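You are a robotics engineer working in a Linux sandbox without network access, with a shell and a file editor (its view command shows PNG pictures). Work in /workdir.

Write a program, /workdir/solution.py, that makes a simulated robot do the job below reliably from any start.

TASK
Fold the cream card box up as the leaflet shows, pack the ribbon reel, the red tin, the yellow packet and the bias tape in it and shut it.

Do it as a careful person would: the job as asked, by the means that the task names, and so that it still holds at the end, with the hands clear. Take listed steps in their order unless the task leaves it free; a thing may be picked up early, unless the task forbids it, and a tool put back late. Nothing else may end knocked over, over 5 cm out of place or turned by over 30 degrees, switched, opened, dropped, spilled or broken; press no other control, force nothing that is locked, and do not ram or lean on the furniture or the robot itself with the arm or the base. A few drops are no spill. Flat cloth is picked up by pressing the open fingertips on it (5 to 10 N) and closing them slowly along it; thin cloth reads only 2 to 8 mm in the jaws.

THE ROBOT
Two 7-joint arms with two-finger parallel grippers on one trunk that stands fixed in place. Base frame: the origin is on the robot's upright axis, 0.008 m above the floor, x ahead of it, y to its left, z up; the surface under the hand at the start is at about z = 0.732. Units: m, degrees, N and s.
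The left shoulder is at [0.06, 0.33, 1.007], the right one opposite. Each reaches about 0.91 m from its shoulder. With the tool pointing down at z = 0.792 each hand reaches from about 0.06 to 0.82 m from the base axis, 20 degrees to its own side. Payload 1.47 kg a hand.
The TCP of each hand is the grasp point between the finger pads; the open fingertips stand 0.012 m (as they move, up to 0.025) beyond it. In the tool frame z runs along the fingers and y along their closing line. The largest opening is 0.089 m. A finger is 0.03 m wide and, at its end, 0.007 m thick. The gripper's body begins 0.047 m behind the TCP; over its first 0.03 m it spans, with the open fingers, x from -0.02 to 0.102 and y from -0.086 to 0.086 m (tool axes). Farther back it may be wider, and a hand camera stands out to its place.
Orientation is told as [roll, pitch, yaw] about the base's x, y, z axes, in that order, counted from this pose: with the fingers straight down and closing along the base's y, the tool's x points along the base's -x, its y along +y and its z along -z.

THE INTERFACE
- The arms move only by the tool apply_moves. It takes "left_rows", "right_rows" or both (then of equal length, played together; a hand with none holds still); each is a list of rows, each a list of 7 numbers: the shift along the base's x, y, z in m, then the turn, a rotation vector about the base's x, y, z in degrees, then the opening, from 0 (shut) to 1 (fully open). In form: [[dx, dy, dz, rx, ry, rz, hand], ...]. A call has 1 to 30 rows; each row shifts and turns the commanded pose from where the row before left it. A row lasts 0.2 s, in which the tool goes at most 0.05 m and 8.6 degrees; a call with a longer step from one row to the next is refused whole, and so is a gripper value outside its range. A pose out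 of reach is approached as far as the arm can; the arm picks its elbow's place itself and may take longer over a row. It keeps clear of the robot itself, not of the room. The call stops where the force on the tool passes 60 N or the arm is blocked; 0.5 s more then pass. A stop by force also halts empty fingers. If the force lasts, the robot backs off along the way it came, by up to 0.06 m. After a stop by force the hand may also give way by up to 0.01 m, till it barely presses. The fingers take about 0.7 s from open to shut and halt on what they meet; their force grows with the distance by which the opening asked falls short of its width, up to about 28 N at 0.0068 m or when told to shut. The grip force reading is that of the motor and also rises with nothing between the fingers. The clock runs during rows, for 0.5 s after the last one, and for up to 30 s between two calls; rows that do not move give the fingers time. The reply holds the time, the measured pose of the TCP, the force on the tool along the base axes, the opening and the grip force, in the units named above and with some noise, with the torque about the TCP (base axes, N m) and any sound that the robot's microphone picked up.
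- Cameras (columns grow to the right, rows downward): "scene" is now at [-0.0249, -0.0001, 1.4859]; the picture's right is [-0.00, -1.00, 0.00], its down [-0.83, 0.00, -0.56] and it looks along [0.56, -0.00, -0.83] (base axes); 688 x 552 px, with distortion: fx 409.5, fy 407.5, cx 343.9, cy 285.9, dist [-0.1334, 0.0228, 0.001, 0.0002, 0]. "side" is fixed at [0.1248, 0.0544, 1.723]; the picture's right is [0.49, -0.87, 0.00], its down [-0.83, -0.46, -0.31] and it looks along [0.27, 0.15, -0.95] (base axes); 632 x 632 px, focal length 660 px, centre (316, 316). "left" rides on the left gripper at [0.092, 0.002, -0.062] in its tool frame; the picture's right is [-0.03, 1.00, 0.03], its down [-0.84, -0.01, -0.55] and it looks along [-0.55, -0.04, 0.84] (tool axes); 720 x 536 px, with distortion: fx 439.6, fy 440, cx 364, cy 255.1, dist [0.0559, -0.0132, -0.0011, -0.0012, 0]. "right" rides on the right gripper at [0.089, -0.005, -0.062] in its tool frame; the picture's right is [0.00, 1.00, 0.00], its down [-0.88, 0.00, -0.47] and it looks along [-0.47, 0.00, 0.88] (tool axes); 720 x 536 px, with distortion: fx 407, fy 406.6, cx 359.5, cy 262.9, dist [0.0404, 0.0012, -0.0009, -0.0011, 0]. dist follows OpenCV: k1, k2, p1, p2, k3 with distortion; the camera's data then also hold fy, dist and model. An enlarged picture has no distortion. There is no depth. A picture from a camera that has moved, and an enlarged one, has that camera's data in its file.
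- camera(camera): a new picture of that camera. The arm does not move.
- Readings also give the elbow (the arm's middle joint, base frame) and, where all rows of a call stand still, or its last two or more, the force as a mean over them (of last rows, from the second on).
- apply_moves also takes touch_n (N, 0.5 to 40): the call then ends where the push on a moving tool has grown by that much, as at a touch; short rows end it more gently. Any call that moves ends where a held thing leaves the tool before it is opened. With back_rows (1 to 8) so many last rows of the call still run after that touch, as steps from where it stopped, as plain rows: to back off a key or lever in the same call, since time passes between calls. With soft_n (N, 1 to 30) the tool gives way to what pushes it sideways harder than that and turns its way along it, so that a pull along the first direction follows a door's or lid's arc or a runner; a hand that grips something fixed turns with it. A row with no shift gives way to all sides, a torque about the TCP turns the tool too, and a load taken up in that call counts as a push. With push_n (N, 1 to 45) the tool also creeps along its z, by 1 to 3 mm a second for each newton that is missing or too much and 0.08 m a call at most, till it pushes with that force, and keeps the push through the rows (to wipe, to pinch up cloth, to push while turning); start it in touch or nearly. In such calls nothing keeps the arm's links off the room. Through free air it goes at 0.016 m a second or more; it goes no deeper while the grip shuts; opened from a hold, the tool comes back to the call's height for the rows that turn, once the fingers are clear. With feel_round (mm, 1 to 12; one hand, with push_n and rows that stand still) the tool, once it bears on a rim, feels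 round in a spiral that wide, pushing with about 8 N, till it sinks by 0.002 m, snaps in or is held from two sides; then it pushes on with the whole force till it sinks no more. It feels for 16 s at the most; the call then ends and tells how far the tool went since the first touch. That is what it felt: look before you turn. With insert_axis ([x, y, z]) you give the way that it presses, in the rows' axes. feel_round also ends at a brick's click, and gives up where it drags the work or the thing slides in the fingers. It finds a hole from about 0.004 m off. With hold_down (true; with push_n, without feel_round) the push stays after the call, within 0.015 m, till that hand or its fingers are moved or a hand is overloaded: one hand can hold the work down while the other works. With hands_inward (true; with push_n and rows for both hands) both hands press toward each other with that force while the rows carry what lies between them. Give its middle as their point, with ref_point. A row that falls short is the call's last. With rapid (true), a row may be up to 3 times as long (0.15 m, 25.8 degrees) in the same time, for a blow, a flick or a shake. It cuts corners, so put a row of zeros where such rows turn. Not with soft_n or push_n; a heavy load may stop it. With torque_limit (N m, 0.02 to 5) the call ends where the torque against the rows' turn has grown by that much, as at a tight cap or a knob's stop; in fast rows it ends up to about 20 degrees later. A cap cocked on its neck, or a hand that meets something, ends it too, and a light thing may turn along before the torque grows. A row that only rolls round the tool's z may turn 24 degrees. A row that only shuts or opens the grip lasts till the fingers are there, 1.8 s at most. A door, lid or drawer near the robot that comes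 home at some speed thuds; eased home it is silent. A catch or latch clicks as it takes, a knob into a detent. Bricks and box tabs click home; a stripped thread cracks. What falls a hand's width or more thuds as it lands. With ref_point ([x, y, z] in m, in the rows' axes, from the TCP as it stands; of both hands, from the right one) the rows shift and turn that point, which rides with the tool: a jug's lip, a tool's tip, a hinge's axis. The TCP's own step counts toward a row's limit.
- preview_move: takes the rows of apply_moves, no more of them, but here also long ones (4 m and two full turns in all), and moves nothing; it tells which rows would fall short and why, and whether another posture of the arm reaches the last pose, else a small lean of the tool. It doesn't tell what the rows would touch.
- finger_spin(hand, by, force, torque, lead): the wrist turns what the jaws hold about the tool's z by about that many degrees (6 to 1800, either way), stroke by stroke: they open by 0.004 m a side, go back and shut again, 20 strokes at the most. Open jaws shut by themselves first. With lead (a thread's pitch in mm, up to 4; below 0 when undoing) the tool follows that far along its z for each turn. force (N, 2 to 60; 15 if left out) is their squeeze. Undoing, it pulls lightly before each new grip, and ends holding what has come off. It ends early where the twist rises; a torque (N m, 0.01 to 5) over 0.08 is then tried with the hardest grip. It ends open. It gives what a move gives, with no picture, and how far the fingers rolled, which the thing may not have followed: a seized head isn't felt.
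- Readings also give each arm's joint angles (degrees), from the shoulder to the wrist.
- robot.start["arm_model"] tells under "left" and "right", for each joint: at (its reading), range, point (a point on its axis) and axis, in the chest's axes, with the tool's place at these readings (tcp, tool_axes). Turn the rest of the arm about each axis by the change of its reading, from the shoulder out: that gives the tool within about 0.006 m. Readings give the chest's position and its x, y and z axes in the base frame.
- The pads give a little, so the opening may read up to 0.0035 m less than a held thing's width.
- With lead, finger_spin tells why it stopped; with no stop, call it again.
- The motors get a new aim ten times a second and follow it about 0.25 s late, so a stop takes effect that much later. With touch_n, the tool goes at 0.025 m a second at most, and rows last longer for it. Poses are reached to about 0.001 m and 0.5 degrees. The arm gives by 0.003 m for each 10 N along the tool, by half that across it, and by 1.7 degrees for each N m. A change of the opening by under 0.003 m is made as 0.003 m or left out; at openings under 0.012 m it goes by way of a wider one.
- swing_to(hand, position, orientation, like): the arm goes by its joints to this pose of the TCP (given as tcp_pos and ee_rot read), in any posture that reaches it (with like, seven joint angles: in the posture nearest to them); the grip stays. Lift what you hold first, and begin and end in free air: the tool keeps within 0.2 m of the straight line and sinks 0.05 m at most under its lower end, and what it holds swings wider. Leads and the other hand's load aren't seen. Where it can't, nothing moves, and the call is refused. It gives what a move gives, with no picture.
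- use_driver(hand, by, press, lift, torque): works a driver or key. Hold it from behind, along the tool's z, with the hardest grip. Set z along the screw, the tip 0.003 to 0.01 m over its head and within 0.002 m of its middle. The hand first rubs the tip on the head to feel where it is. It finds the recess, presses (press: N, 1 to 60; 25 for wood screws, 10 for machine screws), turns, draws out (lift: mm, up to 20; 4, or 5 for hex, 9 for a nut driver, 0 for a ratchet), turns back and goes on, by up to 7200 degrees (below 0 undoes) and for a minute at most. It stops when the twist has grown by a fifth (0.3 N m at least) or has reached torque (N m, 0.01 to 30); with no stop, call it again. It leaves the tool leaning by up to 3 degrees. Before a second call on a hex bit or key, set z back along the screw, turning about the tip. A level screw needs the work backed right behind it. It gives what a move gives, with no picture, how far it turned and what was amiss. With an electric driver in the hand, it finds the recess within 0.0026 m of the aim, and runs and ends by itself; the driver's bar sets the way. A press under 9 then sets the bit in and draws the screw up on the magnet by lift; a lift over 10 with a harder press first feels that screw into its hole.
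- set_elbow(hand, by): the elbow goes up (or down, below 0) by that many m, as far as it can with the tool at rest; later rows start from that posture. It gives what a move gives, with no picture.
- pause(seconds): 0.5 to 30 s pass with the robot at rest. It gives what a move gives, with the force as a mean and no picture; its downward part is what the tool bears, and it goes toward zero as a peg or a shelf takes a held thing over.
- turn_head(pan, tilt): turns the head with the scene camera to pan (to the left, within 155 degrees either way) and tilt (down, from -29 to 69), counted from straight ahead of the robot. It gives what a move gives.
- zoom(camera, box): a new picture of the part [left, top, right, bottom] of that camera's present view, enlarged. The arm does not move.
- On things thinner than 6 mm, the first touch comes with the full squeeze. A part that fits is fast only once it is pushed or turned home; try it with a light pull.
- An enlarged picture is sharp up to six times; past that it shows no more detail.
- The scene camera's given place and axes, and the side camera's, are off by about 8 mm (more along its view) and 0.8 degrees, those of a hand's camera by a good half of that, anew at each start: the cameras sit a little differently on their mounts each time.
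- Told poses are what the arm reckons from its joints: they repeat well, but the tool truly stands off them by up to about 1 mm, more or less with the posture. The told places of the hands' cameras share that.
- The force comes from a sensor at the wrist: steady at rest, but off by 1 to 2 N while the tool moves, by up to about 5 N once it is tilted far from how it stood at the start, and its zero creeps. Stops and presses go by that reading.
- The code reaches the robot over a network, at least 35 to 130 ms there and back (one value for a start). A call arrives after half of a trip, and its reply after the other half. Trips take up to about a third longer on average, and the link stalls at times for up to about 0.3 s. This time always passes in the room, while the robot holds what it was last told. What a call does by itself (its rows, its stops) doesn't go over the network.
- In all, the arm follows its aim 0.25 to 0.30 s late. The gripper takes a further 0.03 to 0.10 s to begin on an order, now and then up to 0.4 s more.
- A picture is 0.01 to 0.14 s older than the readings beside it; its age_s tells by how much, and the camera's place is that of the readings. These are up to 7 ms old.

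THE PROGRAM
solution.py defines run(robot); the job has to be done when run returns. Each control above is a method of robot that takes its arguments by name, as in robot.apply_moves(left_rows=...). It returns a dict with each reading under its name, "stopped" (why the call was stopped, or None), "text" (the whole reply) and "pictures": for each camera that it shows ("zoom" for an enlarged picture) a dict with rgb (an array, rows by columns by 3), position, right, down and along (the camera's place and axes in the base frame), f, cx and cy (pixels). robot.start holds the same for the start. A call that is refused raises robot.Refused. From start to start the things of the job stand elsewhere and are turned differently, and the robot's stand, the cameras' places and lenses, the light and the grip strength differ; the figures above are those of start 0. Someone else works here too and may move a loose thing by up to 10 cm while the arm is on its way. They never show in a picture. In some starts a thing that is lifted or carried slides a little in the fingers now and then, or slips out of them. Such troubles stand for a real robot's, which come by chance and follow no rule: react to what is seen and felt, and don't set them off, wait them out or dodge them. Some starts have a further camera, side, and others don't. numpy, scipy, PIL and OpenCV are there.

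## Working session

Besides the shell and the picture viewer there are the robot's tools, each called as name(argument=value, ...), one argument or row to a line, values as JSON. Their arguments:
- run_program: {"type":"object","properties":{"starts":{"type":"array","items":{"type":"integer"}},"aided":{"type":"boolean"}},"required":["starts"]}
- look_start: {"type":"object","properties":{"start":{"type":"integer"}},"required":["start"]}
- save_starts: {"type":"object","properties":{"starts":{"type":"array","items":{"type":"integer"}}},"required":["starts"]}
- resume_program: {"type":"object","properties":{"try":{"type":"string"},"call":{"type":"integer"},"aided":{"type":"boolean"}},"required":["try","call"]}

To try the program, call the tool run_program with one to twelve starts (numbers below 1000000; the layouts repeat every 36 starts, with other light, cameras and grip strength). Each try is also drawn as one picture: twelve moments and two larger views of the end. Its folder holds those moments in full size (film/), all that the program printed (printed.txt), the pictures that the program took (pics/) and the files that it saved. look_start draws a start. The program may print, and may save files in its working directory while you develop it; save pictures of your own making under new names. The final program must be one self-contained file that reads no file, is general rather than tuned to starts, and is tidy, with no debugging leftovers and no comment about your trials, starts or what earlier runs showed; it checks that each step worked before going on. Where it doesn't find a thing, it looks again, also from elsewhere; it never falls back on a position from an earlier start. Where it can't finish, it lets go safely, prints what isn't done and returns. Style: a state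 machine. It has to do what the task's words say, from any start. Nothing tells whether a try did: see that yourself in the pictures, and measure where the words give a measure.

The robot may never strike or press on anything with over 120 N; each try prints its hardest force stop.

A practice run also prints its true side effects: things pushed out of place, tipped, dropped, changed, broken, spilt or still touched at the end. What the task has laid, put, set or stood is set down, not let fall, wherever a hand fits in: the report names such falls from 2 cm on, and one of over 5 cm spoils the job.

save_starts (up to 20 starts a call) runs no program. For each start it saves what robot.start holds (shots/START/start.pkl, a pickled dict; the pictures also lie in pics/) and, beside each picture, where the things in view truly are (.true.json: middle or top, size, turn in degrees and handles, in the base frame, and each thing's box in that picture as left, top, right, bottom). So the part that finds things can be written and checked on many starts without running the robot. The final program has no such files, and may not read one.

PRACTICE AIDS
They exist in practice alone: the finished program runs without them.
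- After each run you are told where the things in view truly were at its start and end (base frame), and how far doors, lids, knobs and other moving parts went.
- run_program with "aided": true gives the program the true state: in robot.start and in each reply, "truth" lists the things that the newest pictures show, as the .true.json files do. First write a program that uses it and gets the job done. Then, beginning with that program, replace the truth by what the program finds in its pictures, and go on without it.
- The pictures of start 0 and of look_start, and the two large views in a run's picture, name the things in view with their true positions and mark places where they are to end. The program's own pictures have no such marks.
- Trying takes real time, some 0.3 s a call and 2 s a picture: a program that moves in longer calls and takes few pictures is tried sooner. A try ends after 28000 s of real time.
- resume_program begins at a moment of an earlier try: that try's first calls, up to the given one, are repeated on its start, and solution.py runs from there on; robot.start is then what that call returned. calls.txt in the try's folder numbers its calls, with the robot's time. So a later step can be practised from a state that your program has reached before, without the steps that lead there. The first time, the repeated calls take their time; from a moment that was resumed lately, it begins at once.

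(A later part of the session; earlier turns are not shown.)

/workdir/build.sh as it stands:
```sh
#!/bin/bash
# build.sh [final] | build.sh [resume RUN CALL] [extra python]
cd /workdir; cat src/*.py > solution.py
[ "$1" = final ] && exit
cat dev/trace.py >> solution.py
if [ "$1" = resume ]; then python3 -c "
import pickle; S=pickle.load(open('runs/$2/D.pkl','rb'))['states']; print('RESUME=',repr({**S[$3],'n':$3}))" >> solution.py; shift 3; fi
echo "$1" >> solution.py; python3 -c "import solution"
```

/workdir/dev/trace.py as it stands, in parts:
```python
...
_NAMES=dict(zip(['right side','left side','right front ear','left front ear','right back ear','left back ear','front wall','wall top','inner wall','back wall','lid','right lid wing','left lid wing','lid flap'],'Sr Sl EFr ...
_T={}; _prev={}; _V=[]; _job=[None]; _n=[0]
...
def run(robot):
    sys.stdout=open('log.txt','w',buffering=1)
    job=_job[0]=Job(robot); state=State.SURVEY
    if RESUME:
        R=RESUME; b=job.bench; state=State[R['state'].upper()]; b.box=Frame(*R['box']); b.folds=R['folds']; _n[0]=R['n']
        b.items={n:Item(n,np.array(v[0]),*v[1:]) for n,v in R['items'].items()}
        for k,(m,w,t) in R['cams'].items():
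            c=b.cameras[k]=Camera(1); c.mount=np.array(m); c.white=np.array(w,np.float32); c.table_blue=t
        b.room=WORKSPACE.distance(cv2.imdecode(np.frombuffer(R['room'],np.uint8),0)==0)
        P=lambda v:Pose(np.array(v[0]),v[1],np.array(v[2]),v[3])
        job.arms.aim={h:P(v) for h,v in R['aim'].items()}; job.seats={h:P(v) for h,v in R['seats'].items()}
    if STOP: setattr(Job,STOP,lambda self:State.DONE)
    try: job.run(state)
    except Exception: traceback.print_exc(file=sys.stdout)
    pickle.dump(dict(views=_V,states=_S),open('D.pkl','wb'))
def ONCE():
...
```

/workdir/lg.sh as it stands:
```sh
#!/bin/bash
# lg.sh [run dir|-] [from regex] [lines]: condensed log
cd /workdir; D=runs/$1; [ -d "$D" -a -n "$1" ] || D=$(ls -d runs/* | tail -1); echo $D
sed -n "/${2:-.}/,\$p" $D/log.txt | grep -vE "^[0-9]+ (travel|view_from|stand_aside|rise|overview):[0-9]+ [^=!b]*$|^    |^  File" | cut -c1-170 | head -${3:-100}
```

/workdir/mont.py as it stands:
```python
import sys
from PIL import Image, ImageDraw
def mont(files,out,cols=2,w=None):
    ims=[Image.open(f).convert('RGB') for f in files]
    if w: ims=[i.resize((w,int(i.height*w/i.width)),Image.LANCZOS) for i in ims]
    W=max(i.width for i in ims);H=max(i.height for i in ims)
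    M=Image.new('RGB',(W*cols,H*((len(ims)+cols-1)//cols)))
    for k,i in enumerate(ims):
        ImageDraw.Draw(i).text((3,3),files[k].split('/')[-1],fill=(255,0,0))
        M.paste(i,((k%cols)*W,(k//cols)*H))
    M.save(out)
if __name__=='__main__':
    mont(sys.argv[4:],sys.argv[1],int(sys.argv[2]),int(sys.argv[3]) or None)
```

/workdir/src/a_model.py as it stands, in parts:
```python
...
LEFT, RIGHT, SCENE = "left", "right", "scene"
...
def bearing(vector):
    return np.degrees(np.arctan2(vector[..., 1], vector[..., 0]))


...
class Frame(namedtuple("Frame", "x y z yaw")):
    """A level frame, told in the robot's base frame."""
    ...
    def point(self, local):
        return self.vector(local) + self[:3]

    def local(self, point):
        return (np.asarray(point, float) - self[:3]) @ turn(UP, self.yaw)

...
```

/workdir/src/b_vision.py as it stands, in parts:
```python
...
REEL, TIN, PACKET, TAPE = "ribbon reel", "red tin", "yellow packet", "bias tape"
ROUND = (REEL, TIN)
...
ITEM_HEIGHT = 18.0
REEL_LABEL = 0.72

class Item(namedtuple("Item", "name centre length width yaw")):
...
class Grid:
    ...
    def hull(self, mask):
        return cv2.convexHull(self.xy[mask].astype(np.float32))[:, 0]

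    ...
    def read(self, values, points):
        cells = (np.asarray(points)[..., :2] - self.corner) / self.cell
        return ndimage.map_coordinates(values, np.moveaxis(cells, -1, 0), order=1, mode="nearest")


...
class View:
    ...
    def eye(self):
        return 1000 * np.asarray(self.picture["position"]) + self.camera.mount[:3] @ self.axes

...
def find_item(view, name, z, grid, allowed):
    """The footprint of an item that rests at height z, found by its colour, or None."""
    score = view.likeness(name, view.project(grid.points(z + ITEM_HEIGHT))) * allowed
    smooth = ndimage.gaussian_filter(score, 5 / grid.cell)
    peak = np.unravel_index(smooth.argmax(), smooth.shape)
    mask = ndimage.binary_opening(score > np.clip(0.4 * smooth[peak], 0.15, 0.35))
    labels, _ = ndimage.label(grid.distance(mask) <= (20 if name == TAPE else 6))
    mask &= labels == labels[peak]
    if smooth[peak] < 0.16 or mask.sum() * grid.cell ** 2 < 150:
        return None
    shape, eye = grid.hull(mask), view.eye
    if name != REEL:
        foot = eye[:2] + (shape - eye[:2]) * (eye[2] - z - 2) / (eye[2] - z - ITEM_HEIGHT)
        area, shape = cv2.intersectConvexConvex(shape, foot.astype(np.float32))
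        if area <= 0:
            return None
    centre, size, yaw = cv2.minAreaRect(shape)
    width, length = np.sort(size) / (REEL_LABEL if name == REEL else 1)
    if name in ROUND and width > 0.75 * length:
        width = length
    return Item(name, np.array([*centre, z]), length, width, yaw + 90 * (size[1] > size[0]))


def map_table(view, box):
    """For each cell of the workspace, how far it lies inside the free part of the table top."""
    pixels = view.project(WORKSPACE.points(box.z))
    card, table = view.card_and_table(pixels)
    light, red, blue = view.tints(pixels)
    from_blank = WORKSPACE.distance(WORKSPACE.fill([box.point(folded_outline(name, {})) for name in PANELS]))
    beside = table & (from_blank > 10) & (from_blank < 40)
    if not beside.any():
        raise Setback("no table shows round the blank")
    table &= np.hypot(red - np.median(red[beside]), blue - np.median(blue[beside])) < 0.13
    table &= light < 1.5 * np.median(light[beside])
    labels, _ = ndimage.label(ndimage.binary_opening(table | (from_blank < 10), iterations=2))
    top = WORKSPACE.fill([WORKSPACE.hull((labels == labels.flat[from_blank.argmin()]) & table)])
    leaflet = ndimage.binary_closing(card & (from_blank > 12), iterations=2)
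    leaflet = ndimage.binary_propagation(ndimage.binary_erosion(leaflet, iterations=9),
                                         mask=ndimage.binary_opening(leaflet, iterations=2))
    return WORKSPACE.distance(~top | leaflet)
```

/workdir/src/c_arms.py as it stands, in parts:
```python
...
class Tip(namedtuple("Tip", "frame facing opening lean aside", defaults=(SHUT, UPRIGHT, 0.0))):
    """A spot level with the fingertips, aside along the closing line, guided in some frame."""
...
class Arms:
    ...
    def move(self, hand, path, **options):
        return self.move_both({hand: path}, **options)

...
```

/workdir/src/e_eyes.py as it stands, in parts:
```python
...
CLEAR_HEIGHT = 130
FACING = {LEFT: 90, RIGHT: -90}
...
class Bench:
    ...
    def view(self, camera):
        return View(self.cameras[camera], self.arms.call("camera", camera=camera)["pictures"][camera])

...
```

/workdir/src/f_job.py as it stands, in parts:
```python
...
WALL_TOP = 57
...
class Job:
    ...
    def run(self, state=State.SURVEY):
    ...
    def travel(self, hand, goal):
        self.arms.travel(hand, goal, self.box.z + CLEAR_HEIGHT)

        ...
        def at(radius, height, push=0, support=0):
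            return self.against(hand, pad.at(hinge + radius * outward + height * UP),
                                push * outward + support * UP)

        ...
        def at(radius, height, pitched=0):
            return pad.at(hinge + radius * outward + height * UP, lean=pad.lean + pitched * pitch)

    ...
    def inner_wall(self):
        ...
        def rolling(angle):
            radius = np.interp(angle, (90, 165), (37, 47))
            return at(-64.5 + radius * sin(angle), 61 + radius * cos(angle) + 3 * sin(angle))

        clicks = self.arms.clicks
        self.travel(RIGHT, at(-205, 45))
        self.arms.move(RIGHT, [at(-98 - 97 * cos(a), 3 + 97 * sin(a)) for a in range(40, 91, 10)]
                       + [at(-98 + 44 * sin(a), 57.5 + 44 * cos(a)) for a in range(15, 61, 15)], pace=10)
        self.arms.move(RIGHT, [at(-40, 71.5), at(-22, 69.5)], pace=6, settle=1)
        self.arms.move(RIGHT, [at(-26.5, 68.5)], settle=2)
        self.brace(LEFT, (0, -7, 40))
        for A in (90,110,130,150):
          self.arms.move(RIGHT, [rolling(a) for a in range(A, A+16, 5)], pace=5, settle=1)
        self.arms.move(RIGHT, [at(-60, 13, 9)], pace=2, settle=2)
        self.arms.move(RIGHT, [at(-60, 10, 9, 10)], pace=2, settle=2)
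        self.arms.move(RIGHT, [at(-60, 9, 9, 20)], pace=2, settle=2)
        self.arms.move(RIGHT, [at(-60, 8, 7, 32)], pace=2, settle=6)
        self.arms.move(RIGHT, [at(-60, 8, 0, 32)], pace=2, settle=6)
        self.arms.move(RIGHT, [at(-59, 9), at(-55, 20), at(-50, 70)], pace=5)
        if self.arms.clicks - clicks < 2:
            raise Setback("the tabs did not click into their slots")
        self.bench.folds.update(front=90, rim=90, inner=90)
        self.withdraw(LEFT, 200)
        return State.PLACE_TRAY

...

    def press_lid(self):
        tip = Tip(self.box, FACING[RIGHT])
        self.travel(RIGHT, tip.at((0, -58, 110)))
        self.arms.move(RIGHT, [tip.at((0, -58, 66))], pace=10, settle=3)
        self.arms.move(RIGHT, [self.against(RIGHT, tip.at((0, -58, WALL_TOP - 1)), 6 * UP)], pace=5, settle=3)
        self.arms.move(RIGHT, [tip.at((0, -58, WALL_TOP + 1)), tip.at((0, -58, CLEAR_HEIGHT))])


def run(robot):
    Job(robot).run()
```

```bash
cd /workdir && ./lg.sh - . 150
```

```text
runs/057_start12
== inner_wall call 110 t 249.2
111 travel:608  r(-30.6,-210.9,119.0) w88.7 F(0.0,0.0,0.2) Sr=86 Sl=83 EFr=91 EFl=92 EBr=94 EBl=92 F=27 T=4 I=17
113 inner_wall:1133  r(-31.7,-66.6,106.0) w89.3 F(1.0,-2.9,2.3) EFr=95 F=91 T=18 I=41
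114 inner_wall:1135  r(-32.7,-28.2,95.9) w89.3 F(-0.1,-1.5,2.6) EFr=101 EFl=96 T=27 I=44
115 inner_wall:1136  r(-32.4,-31.2,95.8) w89.3 F(0.3,0.9,3.3) EFr=91 EFl=92 F=89 I=46
116 brace:958  l(-0.3,43.7,7.3) w0.0 F(-1.3,-5.6,35.5)
117 inner_wall:1139  r(-33.0,-31.7,81.4) w89.6 F(0.4,0.8,2.9) F=85 I=66
118 inner_wall:1139  r(-31.9,-34.8,67.3) w89.3 F(-0.0,0.8,3.8) EFl=90 F=83 I=84
119 inner_wall:1139  r(-33.4,-41.5,53.6) w89.6 F(-0.1,4.8,2.4) Sl=87 EFr=89 F=86 T=23 I=109
120 inner_wall:1139  r(-34.7,-54.2,43.2) w89.3 F(-0.8,4.6,1.4) Sr=88 F=90 T=28 I=130
121 inner_wall:1140  r(-35.1,-65.9,38.4) w89.3 F(-1.9,8.8,1.4) Sl=89 T=54 I=123
122 inner_wall:1141  r(-33.7,-66.6,35.4) w89.9 F(-2.4,6.7,9.7) T=59 I=120
123 inner_wall:1142  r(-33.8,-66.6,34.0) w90.5 F(-0.9,9.6,17.4) T=63 I=117
124 inner_wall:1143  r(-33.9,-66.6,31.7) w90.5 F(0.9,10.4,24.9) T=81 I=100 !!heard: click, click
125 inner_wall:1144  r(-33.9,-66.6,31.4) w90.5 F(1.2,4.0,22.9) T=83 I=97
126 inner_wall:1145  r(-32.9,-62.8,39.8) w88.7 F(-0.3,-0.0,-0.3) box(-1.2,-0.8,-0.4,0.0) !!stopped in row 6 (right hand): the held thing left the tool; the commanded pose
127 take_stop:589  l(0.3,44.4,7.2) w0.0 F(-1.8,-5.3,41.3) box(-0.2,-0.8,-0.4,0.0)
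128 inner_wall:1145  r(-33.4,-56.5,95.1) w88.7 F(-0.4,-0.1,0.3)
129 unload:962  l(0.4,44.8,7.6) w0.0 F(-0.7,-1.3,5.8)
130 travel:608  l(0.5,200.7,129.1) w0.0 F(0.4,-0.4,-0.9) box(-0.2,0.2,-0.4,0.0)
== place_tray call 130 t 293.4
  # choose_place 440,40,731,5
  # sight_box 420.1,116.5,731.3,-1.6 n170 share 0.99 doubt 0.7 err(-1.1,-0.5,-0.4)
133 travel:608  r(-0.7,-78.2,106.1) w40.0 F(-0.2,-0.4,-0.3) box(-1.1,-0.5,-0.4,0.0)
135 draw_tray:1237  r(-0.8,-77.8,34.3) w9.6 F(-0.2,-0.3,0.2) box(-1.2,0.5,-0.4,0.0)
136 draw_tray:1241  r(29.6,-153.2,34.2) w9.6 F(-0.2,-0.4,0.2) box(20.0,-74.9,6.6,0.0)
137 draw_tray:1243  r(-1.4,-77.6,35.1) w39.7 F(-0.2,-0.0,0.1) T=80 I=99 box(-0.9,1.1,0.0,0.0)
  # sight_box 439.3,42.0,731.3,5.2 n170 share 0.99 doubt 0.7 err(-0.4,-1.0,-0.2)
== wings call 139 t 312.1
140 travel:608  l(-0.1,309.7,177.1) w88.7 F(0.4,-0.2,-0.6) box(-0.4,-1.0,-0.2,0.0)
  # sight_box 438.4,41.5,731.3,5.1 n139 share 0.57 doubt 1.0 err(0.5,-0.6,-0.1)
144 brace:958  r(-2.0,167.1,9.1) w0.0 F(-6.4,-2.6,38.1)
  # sight_box 438.6,41.5,731.3,5.1 n105 share 0.44 doubt 1.0 err(0.3,-0.5,-0.1)
147 brace:958  r(-2.3,167.2,9.1) w0.0 F(-10.5,-1.9,38.6)
150 pry:990  l(81.7,238.4,1.8) w89.3 F(15.0,-0.1,-0.4)
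151 pry:998  l(66.6,238.6,34.4) w89.3 F(11.8,1.7,5.7) Wr=48
152 pry:999  l(88.7,238.6,16.6) w88.7 F(0.5,-0.2,-0.8) Wr=20
153 fold_up:1019  l(36.3,238.5,37.1) w88.7 F(4.1,-1.3,-1.0) Wr=93
154 fold_up:1027  l(9.6,238.6,20.0) w88.7 F(3.8,-0.5,1.8) Wr=155
155 fold_up:1030 pause l(9.2,238.5,19.8) w88.7 F(3.8,-0.4,1.3) r(-2.3,167.4,9.1) w0.0 F(-9.8,-1.1,36.8)
156 fold_up:1031  l(54.8,238.5,33.5) w88.7 F(0.2,-0.1,-0.9) Wr=93
  # sight_box 439.2,41.9,731.3,5.4 n148 share 0.62 doubt 1.0 err(-0.3,-0.9,-0.4)
160 brace:958  r(-2.1,167.1,9.1) w0.0 F(-0.3,-2.1,36.2)
163 pry:990  l(-81.0,238.8,2.6) w89.3 F(-10.3,0.9,-0.8)
164 pry:998  l(-65.2,239.4,34.7) w89.3 F(-8.0,1.3,1.7) Wl=47 box(-0.2,0.1,-0.4,0.0)
165 pry:999  l(-89.3,239.3,17.9) w88.7 F(0.3,-0.3,-0.9) Wl=19
166 fold_up:1019  l(-37.4,238.9,36.0) w88.7 F(-3.1,-1.5,-2.6) Wl=89
167 fold_up:1027  l(-9.3,238.9,22.0) w88.7 F(-0.4,-2.1,3.5) Wl=150
168 fold_up:1030 pause l(-9.2,239.0,21.8) w88.7 F(-0.2,-2.0,3.1) r(-0.7,167.4,9.1) w0.0 F(1.2,-1.2,36.8)
169 fold_up:1031  l(-55.9,239.2,35.0) w88.7 F(0.2,-0.2,-1.0) Wl=89
  # sight_box 439.0,42.0,731.3,4.8 n181 share 0.77 doubt 1.0 err(-0.0,0.0,0.2)
173 unload:962  r(-2.1,167.7,9.3) w0.0 F(-0.6,-0.7,2.4)
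== flap call 173 t 392.2
  # sight_box 438.4,42.3,731.3,4.7 n181 share 0.74 doubt 1.2 err(0.6,-0.3,0.3)
176 travel:608  r(-0.9,145.9,107.7) w0.0 F(-0.2,-0.1,-0.3) box(0.5,-1.3,0.3,0.0)
178 brace:958  r(-1.4,145.1,9.0) w0.0 F(-6.1,-3.6,38.5)
  # sight_box 438.6,42.1,731.3,4.8 n203 share 0.83 doubt 1.0 err(0.3,-1.1,0.2)
181 brace:958  r(-1.3,145.4,8.9) w0.0 F(-4.7,-8.3,38.2)
182 travel:608  l(-0.7,293.4,118.6) w88.7 F(0.3,-0.5,-1.1) box(0.4,-0.1,0.2,0.0)
184 pry:990  l(-0.6,287.1,2.2) w89.3 F(0.9,12.2,0.1)
185 pry:998  l(-0.6,271.1,35.5) w89.3 F(0.9,10.1,6.1) Fl=49
186 pry:999  l(0.4,293.4,17.4) w88.7 F(0.2,-0.5,-1.2) Fl=20
187 fold_up:1019  l(0.2,240.5,37.6) w88.7 F(0.4,2.5,-0.4) Fl=95
188 fold_up:1033  l(-0.4,287.7,37.4) w88.7 F(-0.1,-0.6,-1.5) Fl=47
  # sight_box 438.9,42.6,731.3,5.0 n180 share 0.74 doubt 2.0 err(0.0,-0.6,-0.0)
191 unload:962  r(-0.8,145.9,9.3) w0.0 F(-0.8,-1.4,2.5)
== pack call 192 t 430.4
  # sight_box 439.8,43.5,731.3,5.0 n192 share 0.98 doubt 0.7 err(-0.9,-1.4,-0.0)
  # items 
195 travel:608  r(95.2,-215.7,117.7) w88.7 F(0.1,-0.1,-0.2) box(-0.9,-1.4,-0.0,0.0)
  # items  reel(94,-214|50x50 e2)
200 pick:1262 camera
  # items  reel(93,-214|51x51 e2)
201 pick:1267  r(93.2,-214.1,33.8) w73.5 F(0.0,0.2,0.2)
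202 pick:1268  r(93.5,-214.1,8.8) w73.5 F(-0.1,-0.4,0.2)
203 pick:1270  r(93.5,-214.1,3.5) w49.3 F(-0.3,-0.3,0.4)
204 carry:1284  r(27.1,40.0,75.4) w49.3 F(-0.0,-0.1,0.1)
205 set_down:1294  r(27.1,40.0,6.5) w49.3 F(-0.2,-0.1,0.8) box(-0.8,-0.4,-0.0,0.0) !touch
206 set_down:1296  r(27.1,40.0,8.0) w58.0 F(-0.2,-0.3,0.3)
207 set_down:1297  r(26.5,40.3,78.4) w58.0 F(-0.1,-0.4,0.1)
== pack call 207 t 454.8
  # sight_box 440.0,43.7,731.3,5.0 n190 share 0.96 doubt 0.8 err(-1.1,-0.6,-0.0)
  # items  reel(26,34|68x50 e4)
  # items  tape(-88,-207|65x32 e1)
215 pick:1262 camera
  # items  tape(-88,-207|64x32 e2)
216 pick:1267  r(-88.2,-205.8,32.1) w56.1 F(-0.1,-0.4,0.4)
217 pick:1268  r(-88.4,-205.8,7.0) w56.1 F(-0.2,-0.3,0.2)
218 pick:1270  r(-88.3,-206.0,4.1) w33.2 F(-0.3,-0.1,0.4)
219 carry:1284  r(-38.7,33.5,75.6) w33.2 F(-0.1,-0.2,0.2)
220 set_down:1294  r(-38.9,34.2,7.2) w33.2 F(-0.1,-0.1,0.2) !touch
221 set_down:1296  r(-39.0,33.3,8.0) w41.8 F(-0.2,-0.2,0.2)
222 set_down:1297  r(-38.9,33.5,78.4) w41.8 F(-0.3,0.6,0.5)
== pack call 222 t 478.9
  # sight_box 440.9,43.8,731.3,5.1 n187 share 0.97 doubt 0.8 err(-0.9,-0.7,-0.1)
  # items  reel(26,34|67x50 e5) tape(-39,34|65x31 e2)
  # items  tin(-35,-278|43x43 e1)
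230 pick:1262 camera
  # items  tin(-34,-279|43x43 e0)
231 pick:1267  r(-35.2,-279.5,33.0) w66.7 F(-0.1,-0.2,0.4)
232 pick:1268  r(-34.7,-279.2,8.2) w66.7 F(0.2,-0.0,0.2)
233 pick:1270  r(-34.7,-279.2,4.3) w44.0 F(-0.3,-0.1,0.7)
234 carry:1284  r(-33.0,-37.6,75.9) w44.0 F(-0.2,-0.4,0.1)
235 set_down:1294  r(-32.9,-37.6,7.2) w44.0 F(-0.5,-0.1,0.7) !touch
236 set_down:1296  r(-32.8,-37.7,8.6) w53.3 F(-0.3,0.0,0.2)
237 set_down:1297  r(-33.5,-38.0,78.6) w53.3 F(-0.1,-0.2,-0.1)
== pack call 237 t 503.4
  # sight_box 440.2,44.3,731.3,5.1 n191 share 0.97 doubt 0.8 err(-0.3,-1.2,-0.1)
  # items  reel(25,33|70x52 e5) tape(-39,35|64x31 e2) tin(-35,-34|40x40 e4)
  # items  packet(114,-287|53x35 e1)
245 pick:1262 camera
  # items  packet(114,-288|53x35 e1)
246 pick:1267  r(114.1,-287.3,31.9) w58.9 F(-0.4,-0.1,-0.2)
247 pick:1268  r(113.5,-287.5,6.9) w58.9 F(-0.0,-0.1,0.1)
248 pick:1270  r(113.5,-287.6,3.7) w34.4 F(-0.2,-0.0,0.3)
249 carry:1284  r(36.5,-29.4,76.0) w34.4 F(-0.2,-0.1,-0.4)
250 set_down:1294  r(36.9,-30.4,7.0) w34.4 F(-0.3,-0.4,0.9) !touch
251 set_down:1296  r(36.9,-30.4,7.8) w43.1 F(-0.2,-0.2,0.2)
252 set_down:1297  r(36.9,-31.0,78.1) w43.1 F(0.1,0.1,0.2)
== pack call 252 t 528.7
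  # sight_box 440.8,44.0,731.3,5.1 n188 share 0.97 doubt 0.8 err(-0.9,-0.9,-0.1)
  # items  tape(-39,35|64x31 e2) tin(-35,-34|40x40 e4) packet(36,-30|53x35 e1)
== shut call 257 t 535.5
  # sight_box 439.3,43.5,731.3,4.9 n174 share 0.74 doubt 1.7 err(0.7,-0.6,0.1)
260 travel:608  r(-0.6,-67.0,110.3) w0.0 F(-0.1,-0.2,-0.1) box(0.7,-0.6,0.1,0.0)
262 brace:958  r(-0.6,-66.1,65.1) w0.0 F(-1.6,-0.5,20.9)
265 swing_lid:1365  l(-0.7,289.9,133.3) w88.3 F(0.4,0.1,-1.3) L=14 Fl=68
266 swing_lid:1367  l(-0.4,91.3,195.5) w88.7 F(-0.0,-0.5,0.3) L=18 Fl=74
267 swing_lid:1368  l(-0.4,13.2,144.5) w88.7 F(1.1,0.5,0.3) L=38 Fl=48
268 swing_lid:1370  l(0.1,31.6,119.8) w89.3 F(0.2,0.4,0.6) B=91
269 swing_lid:1371  l(-0.3,63.5,86.1) w88.7 F(0.3,0.3,-0.2) L=50
270 unload:962  r(0.3,-67.1,65.7) w0.0 F(-0.7,-0.7,2.8)
271 tuck_flap:1387  r(0.6,-150.1,72.1) w0.0 F(0.2,-0.1,-0.2)
272 tuck_flap:1388  l(-0.4,52.6,62.8) w88.7 F(0.5,-0.4,-0.2) L=68 box(1.4,-4.7,0.1,0.0)
273 tuck_flap:1390  r(0.7,-135.5,68.0) w0.0 F(-0.4,-0.2,0.3)
274 tuck_flap:1391  r(0.4,-80.4,57.1) w0.0 F(0.0,-3.0,0.0) EBr=89 EBl=89 B=85 L=71 Fl=101 box(2.8,0.2,0.1,0.0)
275 tuck_flap:1392  l(-0.5,50.8,54.5) w89.3 F(0.6,0.8,1.6) B=87 L=84 Fl=92 box(2.3,6.3,0.1,0.0)
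276 tuck_flap:1393  r(0.2,-164.9,70.3) w0.0 F(0.1,-0.2,0.5) L=86 box(0.9,1.4,0.1,0.0)
277 tuck_flap:1394  l(-1.7,253.6,248.8) w88.7 F(0.1,-1.1,-1.4) box(0.8,0.4,0.1,0.0)
279 press_lid:1400  r(0.2,-58.2,65.7) w0.0 F(-0.1,-0.1,0.9) L=89 Fl=90
280 press_lid:1401  r(-1.2,-59.1,52.0) w0.0 F(0.4,0.4,1.7) L=94 Fl=86
281 press_lid:1402  r(0.6,-57.8,129.9) w0.0 F(-0.3,-0.7,0.4) box(0.7,-0.6,0.1,0.0)
The box is folded, packed and shut.
```

```bash
cd /workdir
ls runs/057_start12/film | tail -5; python3 mont.py m.png 2 640 $(ls runs/057_start12/film/* | tail -2)
```

```text
07_452s.png
08_502s.png
09_536s.png
10_564s.png
11_594s.png
```

View /workdir/m.png

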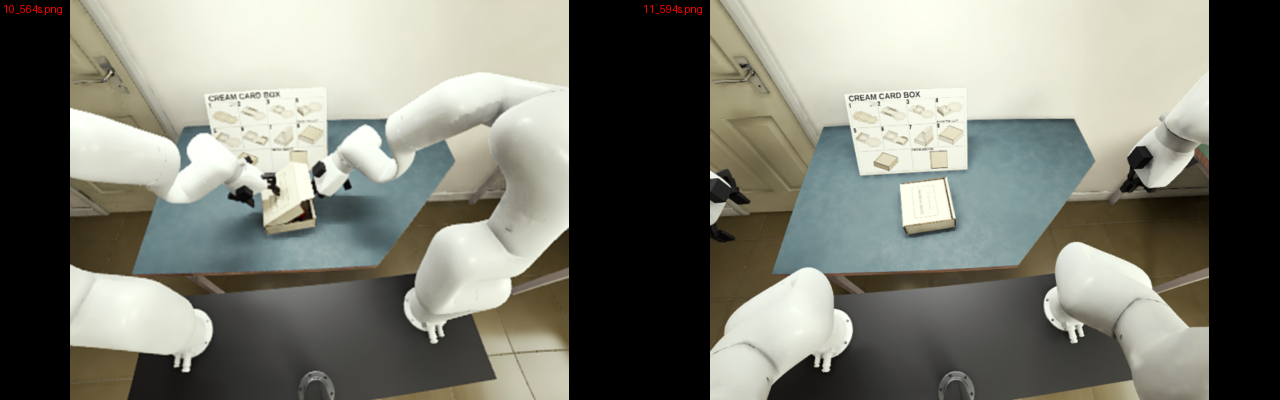

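```bash
cd /workdir && python3 - <<'E'
s=open('/workdir/src/f_job.py').read()
a=s.index('        for A in (90,110'); b=s.index('        if self.arms.clicks - clicks')
s=s[:a]+'''        self.arms.move(RIGHT, [rolling(a) for a in range(90, 166, 5)], pace=4)
        self.arms.move(RIGHT, [at(-60, 13, 10)], pace=2, settle=4)
        self.arms.move(RIGHT, [at(-60, 10, 9, 10), at(-60, 8, 7, 32), at(-60, 7, 3, 44)], pace=2, settle=14)
        self.arms.move(RIGHT, [at(-59, 9), at(-55, 20), at(-50, 70)], pace=5)
'''+s[b:]
a=s.index('    def press_lid'); b=s.index('def run(robot)')
s=s[:a]+'''    def press_lid(self):
        tip = Tip(self.box, FACING[RIGHT])
        self.travel(RIGHT, tip.at((0, -50, 80)))
        self.arms.move(RIGHT, [tip.at((0, -50, WALL_TOP - 3))], pace=5, settle=10)
        self.arms.move(RIGHT, [tip.at((0, -50, CLEAR_HEIGHT))])


'''+s[b:]
open('/workdir/src/f_job.py','w').write(s)
s=open('/workdir/src/b_vision.py').read()
a=s.index('    shape, eye = grid.hull(mask), view.eye'); b=s.index('def map_table')
s=s[:a]+'''    shape, eye = grid.hull(mask), view.eye
    if name in ROUND:
        # Only the far and lateral edges are those of the top: the near one may be the side's.
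        sight = Frame(*eye[:2], z, bearing(shape.mean(0) - eye[:2]))
        along, across, _ = sight.local(np.c_[shape, np.full(len(shape), z)]).T
        centre = sight.point((along.max() - np.ptp(across) / 2, across.min() + np.ptp(across) / 2, 0))
        diameter = (np.ptp(across) + grid.cell) / (REEL_LABEL if name == REEL else 1)
        return Item(name, centre, diameter, min(diameter, 1.4 * np.ptp(along)), 0)
    foot = eye[:2] + (shape - eye[:2]) * (eye[2] - z - 2) / (eye[2] - z - ITEM_HEIGHT)
    area, shape = cv2.intersectConvexConvex(shape, foot.astype(np.float32))
    if area <= 0:
        return None
    centre, size, yaw = cv2.minAreaRect(shape)
    width, length = np.sort(size) + grid.cell
    return Item(name, np.array([*centre, z]), length, width, yaw + 90 * (size[1] > size[0]))


'''+s[b:]
s=s.replace("return Item(name, centre, diameter, min(diameter, 1.4 * np.ptp(along)), 0)","return Item(name, centre, diameter, diameter, 0)").replace("REEL_LABEL = 0.72","REEL_LABEL = 0.75")
open('/workdir/src/b_vision.py','w').write(s)
s=open('/workdir/dev/trace.py').read()
s=s.replace("    pickle.dump(dict(views","    print('END',' '.join('%s=%.0f'%(k,_T['cream card box '+n]['now']) for n,k in _NAMES.items() if 'cream card box '+n in _T))\n    pickle.dump(dict(views")
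open('/workdir/dev/trace.py','w').write(s)
E
./build.sh "ONCE()"
```

```text
(no output)
```

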